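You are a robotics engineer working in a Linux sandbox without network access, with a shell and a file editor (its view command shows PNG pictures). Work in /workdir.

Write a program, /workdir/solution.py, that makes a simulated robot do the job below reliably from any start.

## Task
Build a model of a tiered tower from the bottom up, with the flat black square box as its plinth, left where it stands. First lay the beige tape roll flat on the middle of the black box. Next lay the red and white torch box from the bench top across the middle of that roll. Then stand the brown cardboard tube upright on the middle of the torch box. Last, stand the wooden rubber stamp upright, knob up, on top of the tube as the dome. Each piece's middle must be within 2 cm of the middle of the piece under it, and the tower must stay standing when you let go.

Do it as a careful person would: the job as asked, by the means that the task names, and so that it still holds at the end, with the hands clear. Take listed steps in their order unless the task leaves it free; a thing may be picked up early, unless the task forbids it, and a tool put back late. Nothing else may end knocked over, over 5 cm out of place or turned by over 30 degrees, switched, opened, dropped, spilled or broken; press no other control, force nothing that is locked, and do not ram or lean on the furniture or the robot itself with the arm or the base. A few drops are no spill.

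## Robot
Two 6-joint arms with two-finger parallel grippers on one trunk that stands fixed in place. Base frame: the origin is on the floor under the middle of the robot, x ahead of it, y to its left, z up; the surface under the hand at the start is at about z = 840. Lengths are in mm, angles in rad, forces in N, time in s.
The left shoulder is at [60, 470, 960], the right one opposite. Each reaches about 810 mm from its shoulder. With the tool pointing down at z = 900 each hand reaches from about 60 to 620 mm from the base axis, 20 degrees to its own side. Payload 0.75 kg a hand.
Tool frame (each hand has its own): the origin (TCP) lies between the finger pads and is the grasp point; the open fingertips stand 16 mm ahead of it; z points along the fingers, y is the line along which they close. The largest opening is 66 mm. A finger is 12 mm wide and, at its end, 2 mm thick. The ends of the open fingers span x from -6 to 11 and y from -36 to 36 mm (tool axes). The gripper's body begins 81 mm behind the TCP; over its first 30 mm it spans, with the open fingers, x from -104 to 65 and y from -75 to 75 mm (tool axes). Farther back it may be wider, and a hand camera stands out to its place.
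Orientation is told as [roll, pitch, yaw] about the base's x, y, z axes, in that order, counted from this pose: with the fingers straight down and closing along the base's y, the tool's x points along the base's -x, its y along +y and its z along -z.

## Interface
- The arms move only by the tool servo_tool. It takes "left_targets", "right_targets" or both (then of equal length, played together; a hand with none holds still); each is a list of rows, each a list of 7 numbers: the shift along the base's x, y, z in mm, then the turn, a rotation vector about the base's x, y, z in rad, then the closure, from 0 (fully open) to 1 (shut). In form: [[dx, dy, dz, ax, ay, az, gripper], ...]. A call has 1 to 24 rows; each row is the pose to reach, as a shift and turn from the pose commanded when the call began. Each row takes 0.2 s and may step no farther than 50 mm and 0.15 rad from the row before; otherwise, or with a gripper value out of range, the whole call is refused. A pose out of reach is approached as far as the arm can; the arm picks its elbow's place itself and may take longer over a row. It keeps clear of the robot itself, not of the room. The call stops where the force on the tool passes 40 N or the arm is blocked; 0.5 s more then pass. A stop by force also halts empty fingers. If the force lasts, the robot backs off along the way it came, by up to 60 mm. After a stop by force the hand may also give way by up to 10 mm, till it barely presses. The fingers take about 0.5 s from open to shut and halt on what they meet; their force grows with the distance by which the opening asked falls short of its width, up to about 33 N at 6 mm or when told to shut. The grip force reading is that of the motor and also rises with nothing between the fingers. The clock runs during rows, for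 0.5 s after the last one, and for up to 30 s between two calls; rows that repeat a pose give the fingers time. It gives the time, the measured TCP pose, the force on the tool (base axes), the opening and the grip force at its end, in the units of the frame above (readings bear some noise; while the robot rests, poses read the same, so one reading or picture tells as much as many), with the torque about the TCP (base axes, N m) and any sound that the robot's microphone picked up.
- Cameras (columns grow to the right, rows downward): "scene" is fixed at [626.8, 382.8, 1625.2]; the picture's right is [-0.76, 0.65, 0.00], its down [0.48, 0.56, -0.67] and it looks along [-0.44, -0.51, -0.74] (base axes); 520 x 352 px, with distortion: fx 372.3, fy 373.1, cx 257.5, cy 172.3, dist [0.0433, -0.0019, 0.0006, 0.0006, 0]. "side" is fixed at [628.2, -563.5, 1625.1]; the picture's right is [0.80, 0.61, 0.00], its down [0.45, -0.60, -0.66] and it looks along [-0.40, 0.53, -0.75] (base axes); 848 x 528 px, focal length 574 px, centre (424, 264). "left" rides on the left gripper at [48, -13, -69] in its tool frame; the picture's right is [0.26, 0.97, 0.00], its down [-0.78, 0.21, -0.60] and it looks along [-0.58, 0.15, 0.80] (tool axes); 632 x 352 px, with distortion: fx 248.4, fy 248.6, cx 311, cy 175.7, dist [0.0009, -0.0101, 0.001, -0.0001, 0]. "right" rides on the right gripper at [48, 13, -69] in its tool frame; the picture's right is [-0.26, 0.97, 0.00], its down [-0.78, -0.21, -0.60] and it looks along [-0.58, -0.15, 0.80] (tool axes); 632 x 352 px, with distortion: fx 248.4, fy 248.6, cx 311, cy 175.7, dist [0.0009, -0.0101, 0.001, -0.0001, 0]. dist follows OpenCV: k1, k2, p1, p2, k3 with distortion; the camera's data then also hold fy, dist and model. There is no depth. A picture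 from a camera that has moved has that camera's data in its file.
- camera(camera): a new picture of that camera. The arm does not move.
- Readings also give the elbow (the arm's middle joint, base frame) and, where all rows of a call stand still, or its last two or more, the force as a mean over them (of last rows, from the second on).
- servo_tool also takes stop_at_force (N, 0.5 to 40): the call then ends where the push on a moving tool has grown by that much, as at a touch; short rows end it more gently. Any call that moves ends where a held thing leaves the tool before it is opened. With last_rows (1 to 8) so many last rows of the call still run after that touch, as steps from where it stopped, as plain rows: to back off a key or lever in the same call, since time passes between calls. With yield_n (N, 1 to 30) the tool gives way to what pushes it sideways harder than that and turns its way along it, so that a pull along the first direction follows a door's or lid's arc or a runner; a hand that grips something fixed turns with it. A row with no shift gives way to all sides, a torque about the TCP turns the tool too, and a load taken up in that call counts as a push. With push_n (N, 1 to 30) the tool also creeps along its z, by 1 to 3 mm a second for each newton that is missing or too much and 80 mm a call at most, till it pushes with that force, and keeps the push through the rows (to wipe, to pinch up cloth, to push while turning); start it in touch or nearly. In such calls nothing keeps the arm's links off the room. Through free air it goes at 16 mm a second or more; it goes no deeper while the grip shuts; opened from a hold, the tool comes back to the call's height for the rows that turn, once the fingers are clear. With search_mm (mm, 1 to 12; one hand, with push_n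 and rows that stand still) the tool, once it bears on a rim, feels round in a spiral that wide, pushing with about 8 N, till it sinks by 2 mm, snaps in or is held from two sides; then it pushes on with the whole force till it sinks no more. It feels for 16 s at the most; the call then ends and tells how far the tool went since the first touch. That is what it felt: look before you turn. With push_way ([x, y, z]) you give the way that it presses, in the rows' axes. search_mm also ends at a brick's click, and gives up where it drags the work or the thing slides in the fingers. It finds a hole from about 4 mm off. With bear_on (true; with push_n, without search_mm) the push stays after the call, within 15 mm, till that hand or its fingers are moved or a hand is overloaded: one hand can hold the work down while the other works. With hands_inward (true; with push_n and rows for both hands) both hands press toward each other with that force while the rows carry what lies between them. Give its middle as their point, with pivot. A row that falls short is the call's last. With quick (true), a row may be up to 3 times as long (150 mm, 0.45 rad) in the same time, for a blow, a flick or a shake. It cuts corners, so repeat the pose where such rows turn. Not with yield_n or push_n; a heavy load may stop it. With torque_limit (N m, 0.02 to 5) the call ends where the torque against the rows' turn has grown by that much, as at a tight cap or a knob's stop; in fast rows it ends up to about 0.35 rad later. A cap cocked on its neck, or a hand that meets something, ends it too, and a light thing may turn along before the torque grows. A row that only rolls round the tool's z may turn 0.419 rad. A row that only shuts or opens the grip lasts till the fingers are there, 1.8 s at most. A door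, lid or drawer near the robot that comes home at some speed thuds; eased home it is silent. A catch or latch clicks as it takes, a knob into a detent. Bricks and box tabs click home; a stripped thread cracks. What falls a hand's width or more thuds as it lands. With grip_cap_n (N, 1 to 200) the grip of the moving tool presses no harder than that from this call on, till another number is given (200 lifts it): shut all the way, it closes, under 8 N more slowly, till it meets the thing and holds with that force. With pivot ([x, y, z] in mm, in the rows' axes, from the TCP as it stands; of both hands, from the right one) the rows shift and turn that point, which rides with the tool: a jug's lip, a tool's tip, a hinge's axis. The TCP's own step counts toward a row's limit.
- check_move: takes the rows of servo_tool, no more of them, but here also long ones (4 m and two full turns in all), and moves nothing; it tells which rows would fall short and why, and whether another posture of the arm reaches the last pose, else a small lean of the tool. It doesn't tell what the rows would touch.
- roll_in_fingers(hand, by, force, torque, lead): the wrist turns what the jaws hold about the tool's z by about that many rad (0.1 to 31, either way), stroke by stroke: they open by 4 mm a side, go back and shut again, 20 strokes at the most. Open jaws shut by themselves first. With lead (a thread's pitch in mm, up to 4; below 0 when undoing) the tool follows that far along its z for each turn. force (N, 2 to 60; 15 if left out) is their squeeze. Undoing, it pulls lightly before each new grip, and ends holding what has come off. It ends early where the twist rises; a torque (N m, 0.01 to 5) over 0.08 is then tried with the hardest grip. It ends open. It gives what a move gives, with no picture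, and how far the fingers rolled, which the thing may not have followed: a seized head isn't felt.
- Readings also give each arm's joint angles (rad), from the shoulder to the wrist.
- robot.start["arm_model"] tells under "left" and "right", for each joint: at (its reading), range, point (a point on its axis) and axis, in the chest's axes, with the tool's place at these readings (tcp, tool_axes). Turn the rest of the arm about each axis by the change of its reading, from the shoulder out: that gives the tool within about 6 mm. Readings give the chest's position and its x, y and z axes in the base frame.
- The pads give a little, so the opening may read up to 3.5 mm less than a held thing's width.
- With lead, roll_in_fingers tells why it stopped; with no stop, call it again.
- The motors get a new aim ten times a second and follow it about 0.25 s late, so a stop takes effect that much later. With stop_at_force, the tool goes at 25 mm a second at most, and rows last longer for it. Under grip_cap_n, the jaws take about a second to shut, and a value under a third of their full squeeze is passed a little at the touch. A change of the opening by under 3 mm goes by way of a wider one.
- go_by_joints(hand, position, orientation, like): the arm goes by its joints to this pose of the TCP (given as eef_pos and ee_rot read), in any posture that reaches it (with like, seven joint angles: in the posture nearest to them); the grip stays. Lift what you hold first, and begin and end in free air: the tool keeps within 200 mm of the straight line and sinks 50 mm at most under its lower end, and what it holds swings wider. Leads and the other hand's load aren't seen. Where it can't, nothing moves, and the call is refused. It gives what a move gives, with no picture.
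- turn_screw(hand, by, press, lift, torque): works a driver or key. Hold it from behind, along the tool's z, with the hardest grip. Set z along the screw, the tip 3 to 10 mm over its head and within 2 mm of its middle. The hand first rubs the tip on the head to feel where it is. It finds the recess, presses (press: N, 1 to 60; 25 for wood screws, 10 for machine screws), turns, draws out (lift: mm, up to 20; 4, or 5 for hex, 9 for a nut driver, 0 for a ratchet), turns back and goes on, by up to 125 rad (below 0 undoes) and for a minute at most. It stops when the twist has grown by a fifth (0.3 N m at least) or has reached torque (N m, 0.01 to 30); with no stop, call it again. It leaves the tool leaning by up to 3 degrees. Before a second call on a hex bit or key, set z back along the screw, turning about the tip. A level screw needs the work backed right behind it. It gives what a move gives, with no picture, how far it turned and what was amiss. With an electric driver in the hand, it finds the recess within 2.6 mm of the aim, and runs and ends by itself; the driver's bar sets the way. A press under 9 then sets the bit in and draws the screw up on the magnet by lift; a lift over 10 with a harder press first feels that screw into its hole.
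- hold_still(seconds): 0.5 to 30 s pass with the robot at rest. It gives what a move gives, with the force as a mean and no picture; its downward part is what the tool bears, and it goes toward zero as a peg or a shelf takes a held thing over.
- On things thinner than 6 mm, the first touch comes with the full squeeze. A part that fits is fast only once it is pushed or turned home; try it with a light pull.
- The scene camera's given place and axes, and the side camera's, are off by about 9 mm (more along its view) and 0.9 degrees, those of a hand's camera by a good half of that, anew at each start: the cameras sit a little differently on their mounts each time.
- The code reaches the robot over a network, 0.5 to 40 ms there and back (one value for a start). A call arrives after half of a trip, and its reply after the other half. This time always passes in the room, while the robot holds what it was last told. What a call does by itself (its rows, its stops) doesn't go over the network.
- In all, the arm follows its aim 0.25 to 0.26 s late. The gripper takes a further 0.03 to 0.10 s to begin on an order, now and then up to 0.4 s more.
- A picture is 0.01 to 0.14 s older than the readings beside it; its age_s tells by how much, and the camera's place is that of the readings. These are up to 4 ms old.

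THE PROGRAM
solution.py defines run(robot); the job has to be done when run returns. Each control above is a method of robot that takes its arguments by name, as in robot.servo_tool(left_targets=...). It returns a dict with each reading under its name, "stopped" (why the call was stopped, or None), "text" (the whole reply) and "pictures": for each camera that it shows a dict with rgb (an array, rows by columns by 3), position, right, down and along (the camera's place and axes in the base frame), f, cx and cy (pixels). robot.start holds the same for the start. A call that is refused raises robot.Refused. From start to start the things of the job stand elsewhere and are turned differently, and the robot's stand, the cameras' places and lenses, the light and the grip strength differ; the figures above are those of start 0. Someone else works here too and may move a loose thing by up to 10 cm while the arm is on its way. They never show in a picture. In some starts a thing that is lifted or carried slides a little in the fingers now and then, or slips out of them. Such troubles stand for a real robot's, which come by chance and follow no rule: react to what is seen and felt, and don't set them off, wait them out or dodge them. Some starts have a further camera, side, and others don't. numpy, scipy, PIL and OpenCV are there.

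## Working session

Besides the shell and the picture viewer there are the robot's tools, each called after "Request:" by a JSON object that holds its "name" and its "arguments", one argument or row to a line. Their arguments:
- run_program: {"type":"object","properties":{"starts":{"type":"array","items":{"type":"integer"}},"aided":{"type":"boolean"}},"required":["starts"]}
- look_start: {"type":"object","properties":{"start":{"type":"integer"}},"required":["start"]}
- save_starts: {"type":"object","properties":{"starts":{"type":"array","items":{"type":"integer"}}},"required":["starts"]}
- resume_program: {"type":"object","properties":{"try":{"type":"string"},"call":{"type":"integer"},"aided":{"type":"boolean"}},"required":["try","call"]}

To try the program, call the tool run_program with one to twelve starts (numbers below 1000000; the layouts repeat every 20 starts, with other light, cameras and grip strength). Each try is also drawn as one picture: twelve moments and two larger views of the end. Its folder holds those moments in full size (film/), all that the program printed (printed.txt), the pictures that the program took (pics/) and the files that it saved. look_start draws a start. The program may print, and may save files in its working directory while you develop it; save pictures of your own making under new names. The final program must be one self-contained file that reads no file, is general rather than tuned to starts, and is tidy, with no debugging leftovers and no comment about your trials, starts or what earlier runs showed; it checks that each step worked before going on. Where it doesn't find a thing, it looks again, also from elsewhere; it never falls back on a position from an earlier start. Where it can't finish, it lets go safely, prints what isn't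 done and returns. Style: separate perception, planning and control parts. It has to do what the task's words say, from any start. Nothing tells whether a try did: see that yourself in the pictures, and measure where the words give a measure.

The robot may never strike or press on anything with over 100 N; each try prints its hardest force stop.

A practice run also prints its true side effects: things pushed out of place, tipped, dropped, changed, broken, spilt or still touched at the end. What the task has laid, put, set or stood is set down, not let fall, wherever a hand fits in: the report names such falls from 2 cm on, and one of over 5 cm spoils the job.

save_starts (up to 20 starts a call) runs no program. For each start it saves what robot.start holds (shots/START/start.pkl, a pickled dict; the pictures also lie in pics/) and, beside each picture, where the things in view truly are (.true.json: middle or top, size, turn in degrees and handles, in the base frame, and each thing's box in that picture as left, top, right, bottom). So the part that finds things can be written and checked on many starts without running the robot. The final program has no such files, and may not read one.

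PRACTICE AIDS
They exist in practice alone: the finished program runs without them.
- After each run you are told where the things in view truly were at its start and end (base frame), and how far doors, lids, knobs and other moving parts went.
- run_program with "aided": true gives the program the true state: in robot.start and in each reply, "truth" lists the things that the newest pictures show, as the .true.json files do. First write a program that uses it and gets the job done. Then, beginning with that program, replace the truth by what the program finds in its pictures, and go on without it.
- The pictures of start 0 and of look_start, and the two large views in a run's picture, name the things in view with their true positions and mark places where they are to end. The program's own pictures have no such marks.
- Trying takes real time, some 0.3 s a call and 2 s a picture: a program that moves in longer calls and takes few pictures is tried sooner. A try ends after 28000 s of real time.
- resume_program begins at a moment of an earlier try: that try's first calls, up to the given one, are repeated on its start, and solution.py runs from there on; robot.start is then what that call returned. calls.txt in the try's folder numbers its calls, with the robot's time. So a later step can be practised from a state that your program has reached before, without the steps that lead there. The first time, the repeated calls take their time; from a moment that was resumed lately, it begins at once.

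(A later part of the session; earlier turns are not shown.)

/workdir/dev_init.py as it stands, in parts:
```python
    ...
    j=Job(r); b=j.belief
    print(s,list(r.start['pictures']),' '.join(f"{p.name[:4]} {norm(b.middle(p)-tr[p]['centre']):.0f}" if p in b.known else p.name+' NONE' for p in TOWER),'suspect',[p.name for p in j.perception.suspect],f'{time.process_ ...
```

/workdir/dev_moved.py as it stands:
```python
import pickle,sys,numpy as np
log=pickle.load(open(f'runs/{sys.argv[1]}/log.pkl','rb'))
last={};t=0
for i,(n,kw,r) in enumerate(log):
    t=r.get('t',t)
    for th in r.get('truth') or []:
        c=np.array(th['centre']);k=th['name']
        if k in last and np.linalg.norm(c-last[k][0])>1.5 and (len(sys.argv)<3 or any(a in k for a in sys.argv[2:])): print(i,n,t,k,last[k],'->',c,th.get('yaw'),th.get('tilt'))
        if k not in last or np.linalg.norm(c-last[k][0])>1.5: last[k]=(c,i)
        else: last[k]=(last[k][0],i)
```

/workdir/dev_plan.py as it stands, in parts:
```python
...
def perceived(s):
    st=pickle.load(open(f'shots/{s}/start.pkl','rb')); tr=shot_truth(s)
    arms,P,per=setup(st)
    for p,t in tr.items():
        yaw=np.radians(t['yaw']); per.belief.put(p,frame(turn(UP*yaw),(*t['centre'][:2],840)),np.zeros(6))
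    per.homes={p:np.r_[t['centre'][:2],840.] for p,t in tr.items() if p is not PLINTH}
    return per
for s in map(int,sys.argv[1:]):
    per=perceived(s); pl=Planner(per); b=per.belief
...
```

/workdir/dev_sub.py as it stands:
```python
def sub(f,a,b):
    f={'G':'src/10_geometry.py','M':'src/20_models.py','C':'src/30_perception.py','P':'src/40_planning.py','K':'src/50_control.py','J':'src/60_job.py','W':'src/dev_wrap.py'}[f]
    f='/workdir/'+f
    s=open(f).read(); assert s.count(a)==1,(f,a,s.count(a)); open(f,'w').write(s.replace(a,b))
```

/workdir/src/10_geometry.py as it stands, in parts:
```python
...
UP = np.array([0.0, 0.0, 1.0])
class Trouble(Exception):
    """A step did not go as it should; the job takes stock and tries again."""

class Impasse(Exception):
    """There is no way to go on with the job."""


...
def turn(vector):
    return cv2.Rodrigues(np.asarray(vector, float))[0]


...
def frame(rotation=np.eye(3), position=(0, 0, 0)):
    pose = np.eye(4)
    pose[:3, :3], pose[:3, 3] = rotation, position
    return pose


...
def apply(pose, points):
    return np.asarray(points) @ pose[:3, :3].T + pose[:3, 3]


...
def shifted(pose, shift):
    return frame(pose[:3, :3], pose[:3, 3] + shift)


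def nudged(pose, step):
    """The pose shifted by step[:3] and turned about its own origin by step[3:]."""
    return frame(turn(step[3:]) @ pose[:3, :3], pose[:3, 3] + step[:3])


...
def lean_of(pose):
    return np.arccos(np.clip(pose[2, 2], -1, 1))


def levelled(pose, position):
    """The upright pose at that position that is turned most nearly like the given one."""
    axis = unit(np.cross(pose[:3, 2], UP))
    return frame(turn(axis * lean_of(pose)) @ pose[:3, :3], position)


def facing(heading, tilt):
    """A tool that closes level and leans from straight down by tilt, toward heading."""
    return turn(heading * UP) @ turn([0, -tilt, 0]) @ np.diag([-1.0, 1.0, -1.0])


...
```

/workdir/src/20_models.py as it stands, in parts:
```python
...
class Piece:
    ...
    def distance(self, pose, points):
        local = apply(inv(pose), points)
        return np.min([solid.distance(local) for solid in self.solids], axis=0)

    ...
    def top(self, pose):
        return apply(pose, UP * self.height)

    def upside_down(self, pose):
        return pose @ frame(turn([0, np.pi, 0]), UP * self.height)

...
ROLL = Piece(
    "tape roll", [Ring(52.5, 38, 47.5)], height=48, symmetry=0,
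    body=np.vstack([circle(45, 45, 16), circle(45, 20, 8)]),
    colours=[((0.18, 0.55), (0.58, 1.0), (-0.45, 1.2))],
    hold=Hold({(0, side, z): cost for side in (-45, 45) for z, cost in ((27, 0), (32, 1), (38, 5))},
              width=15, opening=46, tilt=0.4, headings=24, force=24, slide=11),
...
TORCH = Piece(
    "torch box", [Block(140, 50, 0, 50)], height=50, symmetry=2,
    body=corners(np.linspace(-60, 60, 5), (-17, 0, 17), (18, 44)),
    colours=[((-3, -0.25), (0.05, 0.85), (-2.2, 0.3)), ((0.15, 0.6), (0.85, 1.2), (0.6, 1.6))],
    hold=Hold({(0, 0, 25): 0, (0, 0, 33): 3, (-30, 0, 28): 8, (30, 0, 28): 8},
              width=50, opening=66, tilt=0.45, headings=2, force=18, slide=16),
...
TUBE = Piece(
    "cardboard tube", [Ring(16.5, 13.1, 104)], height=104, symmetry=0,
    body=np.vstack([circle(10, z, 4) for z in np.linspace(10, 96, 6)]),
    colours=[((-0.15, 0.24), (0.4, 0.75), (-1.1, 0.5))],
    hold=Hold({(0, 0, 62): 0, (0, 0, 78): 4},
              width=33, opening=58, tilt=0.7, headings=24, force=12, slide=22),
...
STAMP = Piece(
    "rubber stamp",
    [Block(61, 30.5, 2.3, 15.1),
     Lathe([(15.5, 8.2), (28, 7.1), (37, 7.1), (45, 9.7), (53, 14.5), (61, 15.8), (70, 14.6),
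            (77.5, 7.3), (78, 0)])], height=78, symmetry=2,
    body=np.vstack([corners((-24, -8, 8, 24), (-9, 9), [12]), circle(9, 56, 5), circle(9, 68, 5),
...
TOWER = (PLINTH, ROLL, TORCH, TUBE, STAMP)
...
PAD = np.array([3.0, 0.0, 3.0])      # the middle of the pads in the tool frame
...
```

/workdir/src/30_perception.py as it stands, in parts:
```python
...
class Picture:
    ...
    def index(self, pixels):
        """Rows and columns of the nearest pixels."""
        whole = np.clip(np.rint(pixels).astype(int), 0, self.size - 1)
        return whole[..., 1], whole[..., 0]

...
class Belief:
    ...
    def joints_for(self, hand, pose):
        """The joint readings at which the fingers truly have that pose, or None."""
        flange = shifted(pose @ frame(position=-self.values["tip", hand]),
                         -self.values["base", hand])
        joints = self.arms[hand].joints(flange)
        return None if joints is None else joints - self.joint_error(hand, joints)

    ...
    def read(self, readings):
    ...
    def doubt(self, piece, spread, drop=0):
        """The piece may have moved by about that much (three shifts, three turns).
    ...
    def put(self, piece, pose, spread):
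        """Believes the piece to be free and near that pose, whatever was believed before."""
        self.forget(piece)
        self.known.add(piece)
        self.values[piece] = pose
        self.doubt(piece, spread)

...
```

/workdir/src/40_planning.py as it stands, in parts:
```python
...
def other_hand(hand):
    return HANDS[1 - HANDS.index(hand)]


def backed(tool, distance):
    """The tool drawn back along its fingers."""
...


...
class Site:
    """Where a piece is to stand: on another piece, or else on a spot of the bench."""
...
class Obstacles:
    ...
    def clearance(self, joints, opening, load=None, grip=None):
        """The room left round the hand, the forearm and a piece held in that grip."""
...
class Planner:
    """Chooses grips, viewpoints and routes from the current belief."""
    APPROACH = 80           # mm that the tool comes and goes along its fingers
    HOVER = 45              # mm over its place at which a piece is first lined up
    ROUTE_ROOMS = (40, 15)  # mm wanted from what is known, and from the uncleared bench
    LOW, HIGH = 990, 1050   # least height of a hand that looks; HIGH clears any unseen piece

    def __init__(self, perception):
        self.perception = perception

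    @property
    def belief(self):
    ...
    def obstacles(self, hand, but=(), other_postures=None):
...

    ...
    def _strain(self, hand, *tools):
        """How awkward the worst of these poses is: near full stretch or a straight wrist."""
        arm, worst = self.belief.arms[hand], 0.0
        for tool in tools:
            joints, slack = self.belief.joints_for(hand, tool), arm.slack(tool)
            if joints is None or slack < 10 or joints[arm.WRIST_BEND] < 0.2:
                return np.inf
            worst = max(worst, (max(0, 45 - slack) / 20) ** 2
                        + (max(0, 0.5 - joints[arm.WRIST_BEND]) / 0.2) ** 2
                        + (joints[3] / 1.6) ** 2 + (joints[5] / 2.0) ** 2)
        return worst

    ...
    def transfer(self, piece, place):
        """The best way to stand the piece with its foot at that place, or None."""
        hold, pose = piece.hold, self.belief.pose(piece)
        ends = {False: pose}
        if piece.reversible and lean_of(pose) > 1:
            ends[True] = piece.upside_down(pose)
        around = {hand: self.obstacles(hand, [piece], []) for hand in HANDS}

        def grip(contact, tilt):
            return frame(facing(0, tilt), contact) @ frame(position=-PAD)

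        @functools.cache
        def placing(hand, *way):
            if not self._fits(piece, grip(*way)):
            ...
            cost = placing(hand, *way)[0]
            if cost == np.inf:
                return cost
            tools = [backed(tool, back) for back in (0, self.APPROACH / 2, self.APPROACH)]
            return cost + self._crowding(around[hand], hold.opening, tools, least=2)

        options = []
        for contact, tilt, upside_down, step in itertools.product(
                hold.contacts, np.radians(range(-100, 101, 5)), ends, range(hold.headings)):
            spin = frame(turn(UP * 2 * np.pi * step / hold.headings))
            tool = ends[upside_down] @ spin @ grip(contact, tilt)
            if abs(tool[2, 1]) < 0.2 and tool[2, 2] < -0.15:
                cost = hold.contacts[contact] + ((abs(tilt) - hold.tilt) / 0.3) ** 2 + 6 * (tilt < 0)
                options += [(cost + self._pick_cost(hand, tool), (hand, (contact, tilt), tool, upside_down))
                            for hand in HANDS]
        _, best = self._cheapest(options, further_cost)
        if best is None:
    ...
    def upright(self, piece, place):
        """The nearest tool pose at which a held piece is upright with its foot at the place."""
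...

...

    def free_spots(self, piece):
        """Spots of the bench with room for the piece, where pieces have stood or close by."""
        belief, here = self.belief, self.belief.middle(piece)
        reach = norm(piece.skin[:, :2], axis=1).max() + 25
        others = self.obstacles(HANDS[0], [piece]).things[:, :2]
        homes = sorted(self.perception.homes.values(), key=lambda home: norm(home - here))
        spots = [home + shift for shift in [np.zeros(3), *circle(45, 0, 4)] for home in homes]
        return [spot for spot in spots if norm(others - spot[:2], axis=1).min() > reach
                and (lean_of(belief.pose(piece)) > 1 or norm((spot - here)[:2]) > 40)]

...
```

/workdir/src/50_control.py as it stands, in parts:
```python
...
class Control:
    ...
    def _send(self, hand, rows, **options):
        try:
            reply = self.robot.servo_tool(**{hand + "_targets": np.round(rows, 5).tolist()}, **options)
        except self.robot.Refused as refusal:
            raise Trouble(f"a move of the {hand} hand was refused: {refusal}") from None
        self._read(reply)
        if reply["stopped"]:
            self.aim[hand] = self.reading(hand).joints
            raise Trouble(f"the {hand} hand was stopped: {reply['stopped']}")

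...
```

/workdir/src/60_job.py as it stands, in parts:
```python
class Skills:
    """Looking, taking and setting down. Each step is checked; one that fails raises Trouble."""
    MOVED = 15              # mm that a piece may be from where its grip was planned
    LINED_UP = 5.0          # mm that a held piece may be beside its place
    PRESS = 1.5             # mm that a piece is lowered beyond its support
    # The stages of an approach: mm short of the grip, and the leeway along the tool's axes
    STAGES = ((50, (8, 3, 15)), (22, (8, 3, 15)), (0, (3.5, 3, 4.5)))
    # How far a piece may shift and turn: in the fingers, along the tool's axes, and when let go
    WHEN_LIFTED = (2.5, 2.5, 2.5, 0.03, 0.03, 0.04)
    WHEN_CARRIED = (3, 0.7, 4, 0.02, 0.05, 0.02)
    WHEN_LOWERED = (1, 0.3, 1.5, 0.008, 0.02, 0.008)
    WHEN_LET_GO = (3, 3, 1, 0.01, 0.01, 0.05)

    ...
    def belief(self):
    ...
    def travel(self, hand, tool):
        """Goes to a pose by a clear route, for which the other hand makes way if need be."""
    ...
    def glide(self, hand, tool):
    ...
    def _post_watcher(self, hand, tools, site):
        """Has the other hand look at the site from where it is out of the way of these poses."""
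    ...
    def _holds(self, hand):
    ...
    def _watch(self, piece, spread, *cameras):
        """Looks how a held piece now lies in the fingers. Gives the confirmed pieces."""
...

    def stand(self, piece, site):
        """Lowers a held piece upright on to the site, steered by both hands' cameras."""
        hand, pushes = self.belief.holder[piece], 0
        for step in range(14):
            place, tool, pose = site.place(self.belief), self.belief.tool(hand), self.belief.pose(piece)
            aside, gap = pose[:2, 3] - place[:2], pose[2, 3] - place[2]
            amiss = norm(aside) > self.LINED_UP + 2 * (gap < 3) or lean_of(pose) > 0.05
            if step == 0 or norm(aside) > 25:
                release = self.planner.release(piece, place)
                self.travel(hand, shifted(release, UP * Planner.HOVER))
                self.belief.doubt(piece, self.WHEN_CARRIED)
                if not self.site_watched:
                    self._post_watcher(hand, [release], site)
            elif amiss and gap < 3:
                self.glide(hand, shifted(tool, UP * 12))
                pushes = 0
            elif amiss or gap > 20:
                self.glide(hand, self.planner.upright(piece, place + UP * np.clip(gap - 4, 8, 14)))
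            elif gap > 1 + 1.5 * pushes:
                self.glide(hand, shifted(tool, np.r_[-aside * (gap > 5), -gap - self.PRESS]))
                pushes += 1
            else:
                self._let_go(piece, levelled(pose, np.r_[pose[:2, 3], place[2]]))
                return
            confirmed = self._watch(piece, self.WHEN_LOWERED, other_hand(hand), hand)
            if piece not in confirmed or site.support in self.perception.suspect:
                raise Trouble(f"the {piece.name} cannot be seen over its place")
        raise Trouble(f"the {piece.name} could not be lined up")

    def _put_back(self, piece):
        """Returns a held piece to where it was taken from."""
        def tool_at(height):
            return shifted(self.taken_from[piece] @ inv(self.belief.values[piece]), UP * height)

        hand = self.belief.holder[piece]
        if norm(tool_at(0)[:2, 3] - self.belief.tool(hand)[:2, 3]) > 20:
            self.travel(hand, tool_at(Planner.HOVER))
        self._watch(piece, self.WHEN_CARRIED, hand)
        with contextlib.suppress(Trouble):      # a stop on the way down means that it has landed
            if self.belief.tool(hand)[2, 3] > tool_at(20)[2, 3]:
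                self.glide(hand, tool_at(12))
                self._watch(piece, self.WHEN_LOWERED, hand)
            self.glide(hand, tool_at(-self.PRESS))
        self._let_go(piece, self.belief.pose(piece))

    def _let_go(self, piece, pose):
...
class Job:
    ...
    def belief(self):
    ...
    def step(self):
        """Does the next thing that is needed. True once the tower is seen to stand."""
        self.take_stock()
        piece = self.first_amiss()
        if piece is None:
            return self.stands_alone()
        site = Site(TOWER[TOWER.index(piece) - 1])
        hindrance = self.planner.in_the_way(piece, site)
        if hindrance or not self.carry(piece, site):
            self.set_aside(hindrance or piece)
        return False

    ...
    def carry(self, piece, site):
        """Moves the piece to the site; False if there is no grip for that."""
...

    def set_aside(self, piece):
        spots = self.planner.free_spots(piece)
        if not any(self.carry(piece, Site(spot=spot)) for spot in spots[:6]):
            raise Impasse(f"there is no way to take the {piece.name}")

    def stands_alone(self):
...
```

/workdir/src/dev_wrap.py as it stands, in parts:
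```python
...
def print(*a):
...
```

View /workdir/runs/010_start211/film.png

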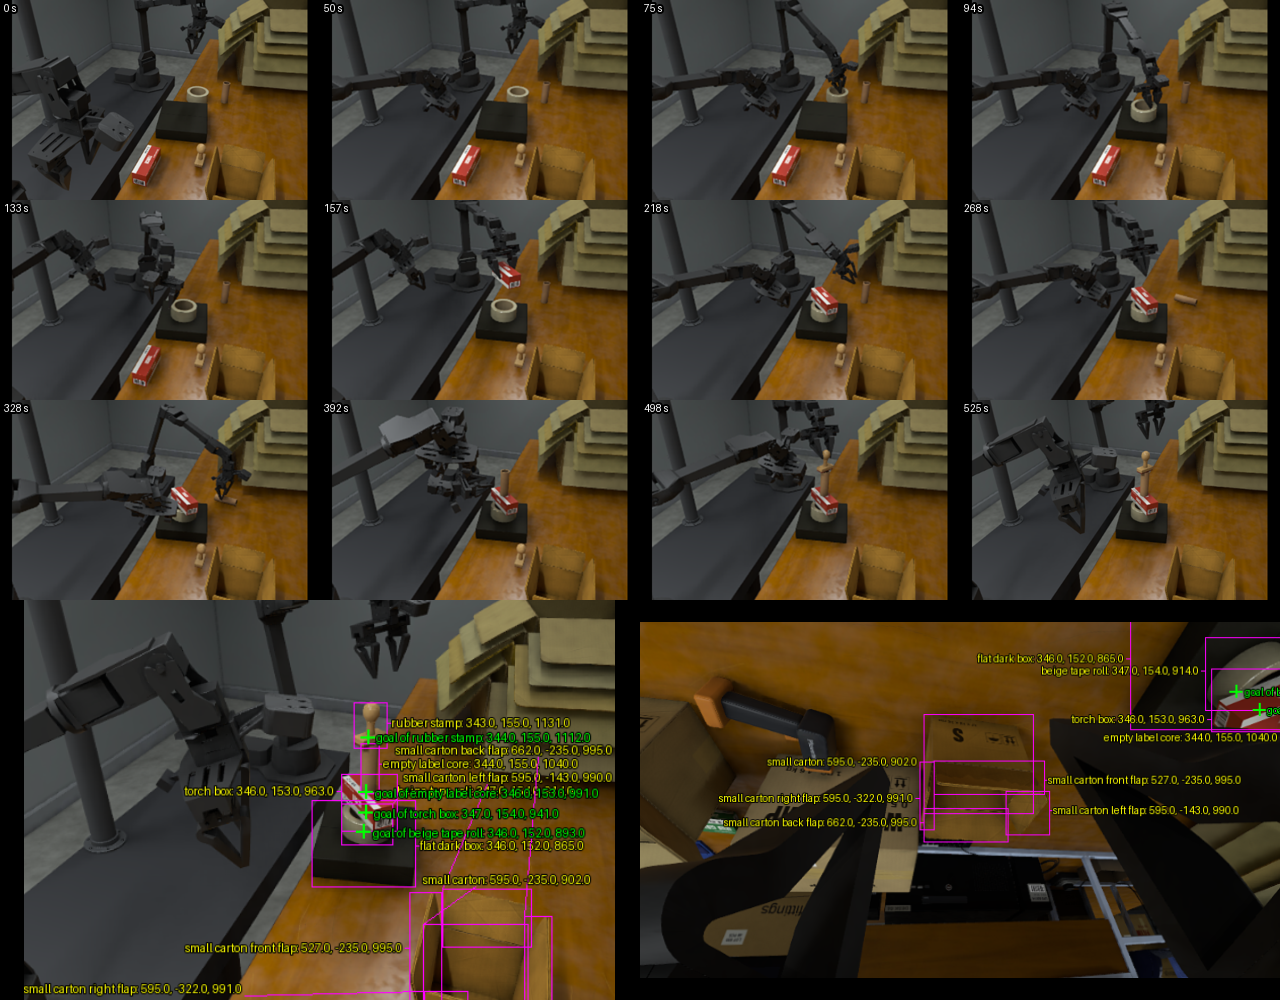

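```bash
cd /workdir && for r in 203 204; do sed -n '/INJECTED/,$p' runs/010_start$r/log.txt | cut -c1-170 | grep -v "move\|fingers" | head -16; done; ls runs/010_start203/ov* | tail -4;  ls runs/010_start204/ov* | tail -4
```

```text
[ 285.5 #146] !! INJECTED let-go ['rubb', 'lift']
[ 290.4 #149] 056_right ok: MISSED:rubb rubb[ -0.5 -90.8  61.9] lean 0.8/107 inhand[51.2  0.5 37.1]
[ 290.4 #149] !! Taking stock: the rubber stamp has slipped out.
[ 290.4 #149] == make_safe 
[ 299.1 #153] == search rubber stamp
[ 307.9 #160] 057_scene ok:blac,tape,torc,card  
[ 307.9 #160] 058_side ok:blac,tape,torc,card  
[ 307.9 #160] 059_left ok:blac,tape,torc  
[ 307.9 #160] 060_right ok:blac  
[ 307.9 #160] FIND rubber stamp ['scene', 'side', 'left', 'right'] {'side', 'scene', 'right'} [ 478.1 -151.9  875.3] lean 107
[ 307.9 #160] no plan rubber stamp
[ 307.9 #160] no plan rubber stamp
[ 307.9 #160] no plan rubber stamp
[ 307.9 #160] no plan rubber stamp
[ 307.9 #160] no plan rubber stamp
[ 307.9 #160] no plan rubber stamp
[ 368.0 #174] !! INJECTED let-go ['rubb', 'leg']
[ 381.4 #180] 064_left ok:blac,tape,torc,card MISSED:rubb rubb[-102.7  165.8  303. ] lean 1.7/89 inhand[54.4 -0.6 27.6]
[ 381.4 #180] 065_right ok: MISSED:rubb rubb[-102.7  165.8  303. ] lean 1.7/89 inhand[54.4 -0.6 27.6]
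[ 381.4 #180] !! Taking stock: the rubber stamp has slipped out.
[ 381.4 #180] == make_safe 
[ 386.9 #182] == search rubber stamp
[ 394.7 #189] 066_scene ok:blac,tape,torc,card  
[ 394.7 #189] 067_side ok:blac,tape,torc,card  
[ 394.7 #189] 068_left ok:blac,tape  
[ 394.7 #189] 069_right ok:blac  
[ 394.7 #189] FIND rubber stamp ['scene', 'side', 'left', 'right'] {'side', 'right', 'scene'} [ 586.7 -140.7  854.4] lean 90
[ 394.7 #189] no plan rubber stamp
[ 394.7 #189] no plan rubber stamp
[ 394.7 #189] no plan rubber stamp
[ 394.7 #189] no plan rubber stamp
[ 394.7 #189] no plan rubber stamp
runs/010_start203/ov_057_scene.jpg
runs/010_start203/ov_058_side.jpg
runs/010_start203/ov_059_left.jpg
runs/010_start203/ov_060_right.jpg
runs/010_start204/ov_066_scene.jpg
runs/010_start204/ov_067_side.jpg
runs/010_start204/ov_068_left.jpg
runs/010_start204/ov_069_right.jpg
```

```bash
cd /workdir && cat > dev_topple.py <<'E'
# plans for toppled pieces at random places
from dev_lib import *
exec(open('dev_plan.py').read().split('for s in map')[0].split('\n',1)[1])
piece={'stamp':STAMP,'tube':TUBE,'roll':ROLL,'torch':TORCH}[sys.argv[1]];rng=np.random.default_rng(int(sys.argv[2]))
for i in range(int(sys.argv[3])):
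    s=rng.integers(20);per=perceived(s);pl=Planner(per);b=per.belief
    for sup,p in zip(TOWER,TOWER[1:]):
        if p is piece: break
        b.put(p,frame(turn(UP*(-2.2)),sup.top(b.pose(sup))),np.zeros(6))
    place=sup.top(b.pose(sup));home=per.homes[piece]
    while True:
        k=rng.integers(len(piece.toppled));yaw=rng.uniform(-np.pi,np.pi);at=home+np.r_[rng.uniform(-90,30),rng.uniform(-80,80),0]
        pose=frame(turn(UP*yaw),at)@piece.toppled[k];pts=apply(pose,piece.skin)
        if at[0]>300 and all(o.distance(b.pose(o),pts).min()>3 for o in TOWER if o is not piece): break
    b.put(piece,pose,np.zeros(6));t=time.process_time();r=pl.transfer(piece,place);how='direct'
    if r is None:
        how='aside'
        for spot in pl.free_spots(piece)[:6]:
            r=pl.transfer(piece,spot)
            if r: break
    gap=min(o.distance(b.pose(o),pts).min() for o in TOWER if o is not piece)
    txt=f"{s} rest{k} at{at[:2].round()} axis {np.degrees(np.arctan2(pose[1,2],pose[0,2])):.0f} gap {gap:.0f}: "
    if r is None: print(txt,'NONE',f'{time.process_time()-t:.0f}s',flush=True);continue
    tool=(piece.upside_down(pose) if r.upside_down else pose)@r.grip;ob=pl.obstacles(r.hand,[piece],[]);q,q2=b.joints_for(r.hand,tool),b.joints_for(r.hand,r.release)
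    print(txt,how,r.hand,apply(r.grip,PAD).round(),f"tilt {np.degrees(np.arctan2(norm(r.grip[:2,2]),-r.grip[2,2]))*np.sign(r.grip[2,0]*-1):.0f} lean {np.degrees(np.arccos(-tool[2,2])):.0f}",q[3:],q2[3:],f"room {ob.clearance(q,piece.hold.opening):.0f} {ob.clearance(q2,piece.hold.opening):.0f} {time.process_time()-t:.0f}s",flush=True)
E
export OMP_NUM_THREADS=1; (python dev_topple.py stamp 0 10 > /tmp/p1.txt 2>&1 & python dev_topple.py tube 0 10 > /tmp/p2.txt 2>&1; wait); cat /tmp/p1.txt /tmp/p2.txt
```

```text
17 rest1 at[ 375. -418.] axis -83 gap 234:  direct right [ 0.  0. 60.] tilt 65 lean 43 [0.7 1.2 0.7] [-0.6  0.5  0.7] room 3 48 2s
3 rest1 at[ 455. -166.] axis 149 gap 90:  direct right [-0.  0. 60.] tilt 80 lean 28 [-0.6  1.1 -1.4] [-1.4  1.1  1.5] room 3 51 4s
12 rest1 at[ 476. -323.] axis 157 gap 199:  direct right [ 0.  0. 60.] tilt 65 lean 43 [-1.2  0.7 -1.1] [ 0.   0.4 -0. ] room 3 48 2s
7 rest1 at[ 401. -208.] axis -168 gap 84:  direct right [-0. -0. 60.] tilt 65 lean 43 [-1.6  0.4 -1. ] [ 0.   0.4 -0. ] room 3 48 1s
1 rest1 at[ 482. -189.] axis 15 gap 43:  NONE 4s
8 rest0 at[ 492. -183.] axis 135 gap 52:  direct right [ 0.  0. 60.] tilt 90 lean 0 [-0.   1.2 -1.7] [-1.6  1.2  1.7] room 4 42 3s
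5 rest1 at[ 567. -158.] axis -42 gap 12:  NONE 1s
7 rest1 at[ 396. -174.] axis 54 gap 41:  NONE 14s
17 rest0 at[ 433. -371.] axis -10 gap 194:  direct right [-0.  0. 60.] tilt -90 lean 0 [-0.   1.  -2.7] [-1.7  1.2 -1.3] room 4 45 2s
8 rest0 at[ 524. -230.] axis 50 gap 97:  direct right [ 0.  0. 60.] tilt 90 lean 0 [-0.   1.3 -0.4] [-1.6  1.2  1.7] room 4 42 1s
17 rest0 at[477. 149.] axis 113 gap 44:  direct left [-0. -0. 62.] tilt 50 lean 40 [1.  0.5 1.6] [-0.   0.6 -0. ] room 5 39 10s
12 rest0 at[442. 212.] axis 83 gap 58:  direct left [-0. -0. 62.] tilt 50 lean 40 [0.9 1.  1.2] [ 0.   0.5 -0. ] room 5 39 13s
5 rest0 at[529. 138.] axis -179 gap 26:  NONE 139s
16 rest0 at[446. 258.] axis 83 gap 125:  direct left [ 0. -0. 62.] tilt 55 lean 35 [0.8 1.  1.2] [ 0.   0.5 -0. ] room 5 40 3s
0 rest0 at[467. 169.] axis -135 gap 46:  direct left [-0.  0. 62.] tilt 70 lean 20 [-0.4  1.2 -1.4] [-1.3  1.1  1.6] room 4 40 7s
10 rest0 at[460. 277.] axis 42 gap 130:  direct left [-0.  0. 62.] tilt 50 lean 40 [-0.9  1.  -1.1] [-0.   0.5 -0. ] room 5 39 3s
16 rest0 at[503. 230.] axis 67 gap 87:  direct left [-0.  0. 62.] tilt 65 lean 25 [-0.4  1.4 -1.2] [-1.1  0.6  1.3] room 4 44 10s
19 rest0 at[488. 271.] axis -40 gap 115:  direct left [-0.  0. 62.] tilt 50 lean 40 [1.3 0.2 1.5] [ 0.   0.6 -0. ] room 5 39 2s
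16 rest0 at[483. 262.] axis -68 gap 123:  direct left [-0.  0. 62.] tilt 50 lean 40 [1.1 0.7 1.3] [ 0.   0.6 -0. ] room 5 39 2s
10 rest0 at[457. 208.] axis 156 gap 75:  direct left [ 0. -0. 62.] tilt 55 lean 35 [-0.6  0.2 -2.3] [-0.5  0.5  0.6] room 5 40 3s
```

```bash
cd /workdir && python - <<'E'
from dev_sub import sub
sub('G','''class Impasse(Exception):''','''class Stopped(Trouble):
    """A move has ended early: at a touch, or at the joints' own friction near full stretch."""


class Impasse(Exception):''')
sub('K','''raise Trouble(f"the {hand} hand was stopped: {reply['stopped']}")''','''raise Stopped(f"the {hand} hand was stopped: {reply['stopped']}")''')
sub('M','''((27, 0), (32, 1), (38, 5))''','''((27, 0), (32, 1), (36, 4))''')
sub('P','''(max(0, 45 - slack) / 20) ** 2''','''(max(0, 50 - slack) / 16) ** 2''')
sub('P','''        ends = {False: pose}
        if piece.reversible and lean_of(pose) > 1:
''','''        ends, toppled = {False: pose}, lean_of(pose) > 1
        if piece.reversible and toppled:
''')
sub('P','''            return frame(facing(0, tilt), contact) @ frame(position=-PAD)
''','''            pads = frame(facing(0, tilt), contact) @ frame(position=-PAD)
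            return backed(pads, self.SHALLOWER * toppled)
''')
sub('P','''np.radians(range(-100, 101, 5))''','''np.radians(range(-110, 111, 5))''')
sub('P','''    HOVER = 45 ''','''    SHALLOWER = 4           # mm by which a lying piece is gripped, to keep off the bench
    HOVER = 45 ''')
sub('P','''    def free_spots(self, piece):''','''    def neighbours(self, piece):
        """The later pieces that may keep the hand from this one, the nearest first."""
        points = apply(self.belief.pose(piece), piece.skin)
        gaps = {other: other.distance(self.belief.pose(other), points).min()
                for other in TOWER[TOWER.index(piece) + 1:]}
        return sorted((other for other in gaps if gaps[other] < self.APPROACH), key=gaps.get)

    def free_spots(self, piece):''')
sub('J','''        if hindrance or not self.carry(piece, site):
            self.set_aside(hindrance or piece)
''','''        if hindrance:
            self.set_aside(hindrance)
        elif not self.carry(piece, site):
            self.set_aside(piece, *self.planner.neighbours(piece))
''')
sub('J','''    def set_aside(self, piece):
        spots = self.planner.free_spots(piece)
        if not any(self.carry(piece, Site(spot=spot)) for spot in spots[:6]):
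            raise Impasse(f"there is no way to take the {piece.name}")
''','''    def set_aside(self, *pieces):
        """Stands the first of these pieces that can be taken on a free spot of the bench."""
        if not any(self.carry(piece, Site(spot=spot))
                   for piece in pieces for spot in self.planner.free_spots(piece)[:6]):
            raise Impasse(f"there is no way to take the {pieces[0].name}")
''')
s=open('src/60_job.py').read()
a=s.index('    def stand(self');b=s.index('    def _put_back')
s=s[:a]+'''    def stand(self, piece, site):
        """Lowers a held piece upright on to the site, steered by both hands' cameras."""
        hand, pushes, stops = self.belief.holder[piece], 0, 0
        for step in range(14):
            place, tool = site.place(self.belief), self.belief.tool(hand)
            pose = self.belief.pose(piece)
            aside, gap = pose[:2, 3] - place[:2], pose[2, 3] - place[2]
            amiss = norm(aside) > self.LINED_UP + 2 * (gap < 3) or lean_of(pose) > 0.05
            if not amiss and gap <= 1 + 1.5 * pushes:
                self._let_go(piece, levelled(pose, np.r_[pose[:2, 3], place[2]]))
                return
            try:
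                if step == 0 or norm(aside) > 25:
                    self._bring(piece, site)
                elif amiss and gap < 3:
                    pushes = 0
                    self.glide(hand, shifted(tool, UP * 12))
                elif amiss or gap > 20:
                    height = np.clip(gap - 4, 8, 14)
                    self.glide(hand, self.planner.upright(piece, place + UP * height))
                else:
                    pushes += 1
                    self.glide(hand, shifted(tool, np.r_[-aside * (gap > 5), -gap - self.PRESS]))
            except Stopped:
                stops += 1
                if stops > self.MOST_STOPS or not self._holds(hand):
                    raise
            confirmed = self._watch(piece, self.WHEN_LOWERED, other_hand(hand), hand)
            if piece not in confirmed or site.support in self.perception.suspect:
                raise Trouble(f"the {piece.name} cannot be seen over its place")
        raise Trouble(f"the {piece.name} could not be lined up")

    def _bring(self, piece, site):
        """Carries a held piece to a little above the site."""
        hand = self.belief.holder[piece]
        release = self.planner.release(piece, site.place(self.belief))
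        self.belief.doubt(piece, self.WHEN_CARRIED)
        self.travel(hand, shifted(release, UP * Planner.HOVER))
        if not self.site_watched:
            self._post_watcher(hand, [release], site)

'''+s[b:]
s=s.replace('''    PRESS = 1.5 ''','''    MOST_STOPS = 2          # while one piece is being set down
    PRESS = 1.5 ''')
open('src/60_job.py','w').write(s)
E
for r in 008_start106 008_start109 009_start102 009_start110 009_start113 010_start204 010_start213; do python dev_moved.py $r tape | awk -F'array\\(' '{print $0}' | grep "864.\]), [0-9]*) -> .* 864.\]" | head -2 | cut -c1-120; done
cat > dev_shove.py <<'E'
from dev_lib import *
exec(open('dev_plan.py').read().split('for s in map')[0].split('\n',1)[1])
piece={'stamp':STAMP,'tube':TUBE,'roll':ROLL,'torch':TORCH}[sys.argv[1]];rng=np.random.default_rng(int(sys.argv[2]))
for i in range(int(sys.argv[3])):
    s=rng.integers(20);per=perceived(s);pl=Planner(per);b=per.belief
    for sup,p in zip(TOWER,TOWER[1:]):
        if p is piece: break
        b.put(p,frame(turn(UP*(-2.2)),sup.top(b.pose(sup))),np.zeros(6))
    place=sup.top(b.pose(sup))
    for _ in range(300):
        a=rng.uniform(-np.pi,np.pi);pose=nudged(b.pose(piece),np.r_[rng.uniform(50,100)*np.array([np.cos(a),np.sin(a)]),0,0,0,rng.uniform(-.1,.1)]);pts=apply(pose,piece.skin)
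        gap=min(o.distance(b.pose(o),pts).min() for o in TOWER if o is not piece)
        if pose[0,3]>280 and 8<gap<35: break
    else: continue
    b.put(piece,pose,np.zeros(6));t=time.process_time();r=pl.transfer(piece,place);how='direct'
    for p in [piece,*pl.neighbours(piece)]:
        for spot in pl.free_spots(p)[:6]:
            if r is None: r=pl.transfer(p,spot);how='aside '+p.name
    txt=f"{s} at{pose[:2,3].round()} gap {gap:.0f} {min((o for o in TOWER if o is not piece),key=lambda o:o.distance(b.pose(o),pts).min()).name}: "
    if r is None: print(txt,'NONE',f'{time.process_time()-t:.0f}s',flush=True);continue
    tool=b.pose(r.piece)@r.grip;ob=pl.obstacles(r.hand,[r.piece],[]);q,q2=b.joints_for(r.hand,tool),b.joints_for(r.hand,r.release)
    print(txt,how,r.hand,apply(r.grip,PAD).round(),f"tilt {np.degrees(np.arctan2(norm(r.grip[:2,2]),-r.grip[2,2]))*np.sign(r.grip[2,0]*-1):.0f}",q[3:],q2[3:],f"room {ob.clearance(q,piece.hold.opening):.0f} {ob.clearance(q2,piece.hold.opening):.0f} {time.process_time()-t:.0f}s",flush=True)
E
export OMP_NUM_THREADS=1; (timeout 560 python dev_topple.py stamp 0 30 > /tmp/p1.txt 2>&1 & timeout 560 python dev_shove.py torch 0 20 > /tmp/p2.txt 2>&1; wait); cat /tmp/p1.txt /tmp/p2.txt
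```

```text
7 servo_tool 42.1 beige tape roll (array([418., 239., 864.]), 6) -> [422. 296. 864.] 98.0 0
8 servo_tool 43.0 beige tape roll (array([422., 296., 864.]), 7) -> [424. 320. 864.] 98.0 0
7 servo_tool 42.4 beige tape roll (array([368., 249., 864.]), 6) -> [444. 267. 864.] 1.0 0
8 servo_tool 43.4 beige tape roll (array([444., 267., 864.]), 7) -> [453. 270. 864.] 1.0 0
12 servo_tool 48.7 beige tape roll (array([353., 195., 864.]), 11) -> [408. 238. 864.] -155.0 0
7 servo_tool 43.9 beige tape roll (array([363., 236., 864.]), 6) -> [388. 192. 864.] 68.0 0
8 servo_tool 44.8 beige tape roll (array([388., 192., 864.]), 7) -> [406. 161. 864.] 69.0 0
7 servo_tool 43.9 beige tape roll (array([339., 154., 864.]), 6) -> [337.  90. 864.] 125.0 0
11 servo_tool 48.9 beige tape roll (array([393., 246., 864.]), 10) -> [441. 230. 864.] 174.0 0
42 servo_tool 119.2 beige tape roll (array([441., 230., 864.]), 41) -> [440. 234. 864.] 170.0 0
55 servo_tool 146.8 beige tape roll (array([342., 152., 864.]), 54) -> [394. 186. 864.] 124.0 0
56 servo_tool 147.9 beige tape roll (array([394., 186., 864.]), 55) -> [423. 206. 864.] 125.0 0
17 rest1 at[ 375. -418.] axis -83 gap 234:  direct right [-4. -0. 62.] tilt 65 lean 43 [0.7 1.2 0.7] [-0.   0.4 -0. ] room 6 48 2s
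3 rest1 at[ 455. -166.] axis 149 gap 90:  direct right [-4.  0. 61.] tilt 80 lean 28 [-0.6  1.1 -1.4] [-1.4  0.9  1.5] room 5 53 3s
12 rest1 at[ 476. -323.] axis 157 gap 199:  direct right [-4.  0. 62.] tilt 65 lean 43 [-1.2  0.7 -1.1] [ 0.   0.4 -0. ] room 6 48 2s
7 rest1 at[ 401. -208.] axis -168 gap 84:  direct right [-4. -0. 62.] tilt 65 lean 43 [-1.6  0.5 -1.1] [ 0.   0.4 -0. ] room 6 48 1s
1 rest1 at[ 482. -189.] axis 15 gap 43:  direct right [-4. -0. 59.] tilt -110 lean 2 [-0.   1.2 -2.8] [2.  1.5 1.2] room 2 25 1s
8 rest0 at[ 492. -183.] axis 135 gap 52:  direct right [ 0.  4. 60.] tilt 90 lean 0 [-0.   1.2 -1.7] [-1.6  1.2  1.7] room 8 45 4s
5 rest1 at[ 567. -158.] axis -42 gap 12:  NONE 1s
7 rest1 at[ 396. -174.] axis 54 gap 41:  direct right [-4.  0. 59.] tilt 110 lean 2 [ 0.   1.1 -0.2] [-2.   1.5  1.9] room 7 24 1s
17 rest0 at[ 433. -371.] axis -10 gap 194:  direct right [-0.  4. 60.] tilt -90 lean 0 [-0.   1.  -2.7] [-1.7  1.2 -1.3] room 8 46 4s
8 rest0 at[ 524. -230.] axis 50 gap 97:  direct right [ 0.  4. 60.] tilt 95 lean 5 [ 0.   1.2 -0.4] [-1.8  1.2  1.8] room 7 40 2s
13 rest1 at[ 448. -326.] axis -64 gap 83:  direct right [-4. -0. 60.] tilt 90 lean 18 [0.3 1.1 1.1] [-1.6  1.7  1.7] room 6 45 7s
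15 rest0 at[ 448. -166.] axis 50 gap 33:  direct right [ 0.  4. 60.] tilt 95 lean 5 [ 0.   1.1 -0.2] [-1.8  1.2  1.8] room 5 40 2s
0 rest0 at[ 535. -284.] axis 30 gap 145:  direct right [ 0.  4. 60.] tilt 95 lean 5 [ 0.   1.2 -0.1] [-1.7  1.4  1.8] room 7 40 2s
15 rest1 at[ 461. -242.] axis -159 gap 113:  direct right [-4. -0. 61.] tilt 75 lean 33 [-0.5  0.2 -2.4] [-1.3  0.6  1.4] room 7 53 1s
17 rest0 at[ 398. -413.] axis 17 gap 248:  direct right [-0.  4. 60.] tilt 90 lean 0 [-0.   0.9 -0.1] [-1.6  1.4  1.7] room 8 45 3s
11 rest0 at[383. -29.] axis 161 gap 50:  direct right [ 0.  4. 60.] tilt 85 lean 5 [-0.1  1.3 -1.8] [-1.5  0.6  1.5] room 5 50 6s
17 rest0 at[ 394. -270.] axis -28 gap 89:  direct right [-0.  4. 60.] tilt -90 lean 0 [-0.   1.  -2.2] [-1.7  1.2 -1.3] room 8 46 5s
0 rest0 at[ 516. -174.] axis 128 gap 22:  direct right [-0.  4. 60.] tilt 90 lean 0 [-0.   1.3 -1.6] [-1.6  1.4  1.7] room 5 45 4s
8 rest0 at[ 472. -219.] axis 74 gap 83:  direct right [-0.  4. 60.] tilt 85 lean 5 [-0.1  1.3 -0.7] [-1.5  1.2  1.6] room 8 49 2s
18 rest1 at[ 572. -253.] axis 178 gap 146:  direct right [-4. -0. 62.] tilt 65 lean 43 [-1.2  0.4 -1.6] [ 0.   0.5 -0. ] room 6 48 1s
16 rest1 at[ 500. -160.] axis -1 gap 11:  NONE 7s
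1 rest1 at[ 563. -115.] axis -126 gap 11:  NONE 56s
19 rest0 at[ 525. -196.] axis -97 gap 49:  direct right [-0.  3. 62.] tilt 60 lean 30 [0.6 0.9 1.7] [-0.   0.6 -0. ] room 7 46 1s
16 rest0 at[ 501. -215.] axis -174 gap 65:  direct right [-0.  3. 62.] tilt 60 lean 30 [-0.6  0.5 -2.1] [ 0.   0.6 -0. ] room 7 46 1s
18 rest0 at[ 546. -229.] axis 105 gap 101:  direct right [ 0.  4. 60.] tilt 85 lean 5 [-0.1  1.4 -1.3] [-1.6  0.9  1.7] room 8 49 2s
18 rest1 at[ 460. -206.] axis 79 gap 82:  direct right [-4. -0. 60.] tilt 95 lean 13 [-0.1  1.5 -0.7] [-1.7  1.2  1.8] room 7 40 1s
0 rest0 at[ 449. -187.] axis 64 gap 31:  direct right [-0.  4. 60.] tilt 90 lean 0 [-0.   1.2 -0.5] [-1.6  1.4  1.7] room 3 45 1s
10 rest0 at[ 405. -192.] axis -68 gap 48:  direct right [-0.  4. 61.] tilt 75 lean 15 [0.3 1.  1.5] [-1.3  0.6  1.4] room 7 53 2s
4 rest1 at[ 511. -164.] axis -99 gap 55:  direct right [-4.  0. 61.] tilt 70 lean 38 [0.8 0.8 1.5] [-0.6  0.5  0.7] room 7 51 1s
16 rest1 at[ 533. -196.] axis 19 gap 66:  direct right [-4. -0. 59.] tilt 110 lean 2 [-0.   1.4  0.2] [-2.   1.5  1.8] room 7 24 1s
17 at[ 394. -261.] gap 29 rubber stamp:  direct right [-0. -0. 25.] tilt 20 [ 0.4  0.8 -1.4] [-0.2  1.2  0.8] room 11 11 9s
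12 at[ 394. -297.] gap 28 rubber stamp:  direct right [ 0. -0. 25.] tilt 30 [ 0.7  0.8 -1.8] [-0.2  0.9  0.3] room 11 10 7s
7 at[ 431. -274.] gap 18 rubber stamp:  direct right [-0.  0. 25.] tilt 25 [ 0.5  0.9 -1.7] [-0.1  1.1  0.3] room 11 11 8s
16 at[ 405. -251.] gap 32 black box:  direct right [-0. -0. 25.] tilt 30 [ 0.7  0.9 -1.8] [ 0.   0.9 -0. ] room 11 10 6s
12 at[ 340. -200.] gap 30 black box:  direct right [ 0. -0. 25.] tilt 30 [ 0.7  0.7 -1.6] [-0.2  0.9  0.3] room 11 10 8s
1 at[ 478. -262.] gap 11 rubber stamp:  direct right [-0.  0. 25.] tilt 25 [ 0.5  0.9 -1.5] [-0.1  1.   0.3] room 11 11 9s
11 at[ 386. -141.] gap 32 rubber stamp:  direct right [ 0.  0. 25.] tilt 50 [ 1.4  0.7 -2.1] [ 0.   0.5 -0. ] room 12 11 10s
16 at[ 404. -245.] gap 25 black box:  direct right [-0. -0. 25.] tilt 30 [ 0.7  0.8 -1.6] [ 0.   0.9 -0. ] room 11 10 6s
2 at[ 347. -204.] gap 35 black box:  direct right [-0. -0. 25.] tilt 25 [ 0.6  0.7 -1.4] [-0.1  1.1  0.3] room 11 11 6s
1 at[ 463. -240.] gap 33 rubber stamp:  direct right [-0. -0. 25.] tilt 25 [ 0.5  0.9 -1.5] [-0.1  1.   0.3] room 11 11 9s
19 at[ 320. -184.] gap 23 black box:  direct right [ 0. -0. 25.] tilt 35 [ 0.9  0.7 -1.8] [ 0.2  0.8 -0.3] room 11 10 9s
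2 at[ 370. -203.] gap 33 black box:  direct right [-0. -0. 25.] tilt 25 [ 0.6  0.8 -1.4] [-0.1  1.1  0.3] room 11 11 6s
13 at[ 298. -303.] gap 28 black box:  direct right [-0. -0. 25.] tilt 10 [ 0.2  0.8 -1.3] [ 0.   1.3 -0.2] room 12 12 13s
19 at[ 356. -186.] gap 19 black box:  direct right [-0. -0. 25.] tilt 35 [ 0.9  0.6 -1.7] [ 0.2  0.8 -0.3] room 11 10 6s
3 at[ 322. -135.] gap 14 black box:  direct right [ 0. -0. 25.] tilt 30 [ 0.7  0.6 -1.3] [ 0.   0.9 -0. ] room 11 10 12s
12 at[ 395. -270.] gap 33 rubber stamp:  direct right [ 0. -0. 25.] tilt 30 [ 0.7  0.8 -1.8] [-0.2  0.9  0.3] room 10 10 7s
1 at[ 482. -249.] gap 9 rubber stamp:  direct right [-0. -0. 25.] tilt 25 [ 0.5  0.9 -1.5] [-0.1  1.   0.3] room 11 11 10s
3 at[ 401. -167.] gap 26 rubber stamp:  direct right [-0. -0. 25.] tilt 25 [-0.3  1.5  2.4] [ 0.   1.1 -0. ] room 11 11 19s
4 at[ 404. -148.] gap 34 black box:  direct right [-0. -0. 25.] tilt 40 [ 0.9  0.8 -1.8] [ 0.   0.8 -0. ] room 11 9 7s
13 at[ 411. -402.] gap 14 rubber stamp:  direct right [-0. -0. 25.] tilt 10 [ 0.2  0.9 -1.6] [ 0.   1.3 -0.2] room 12 12 10s
```

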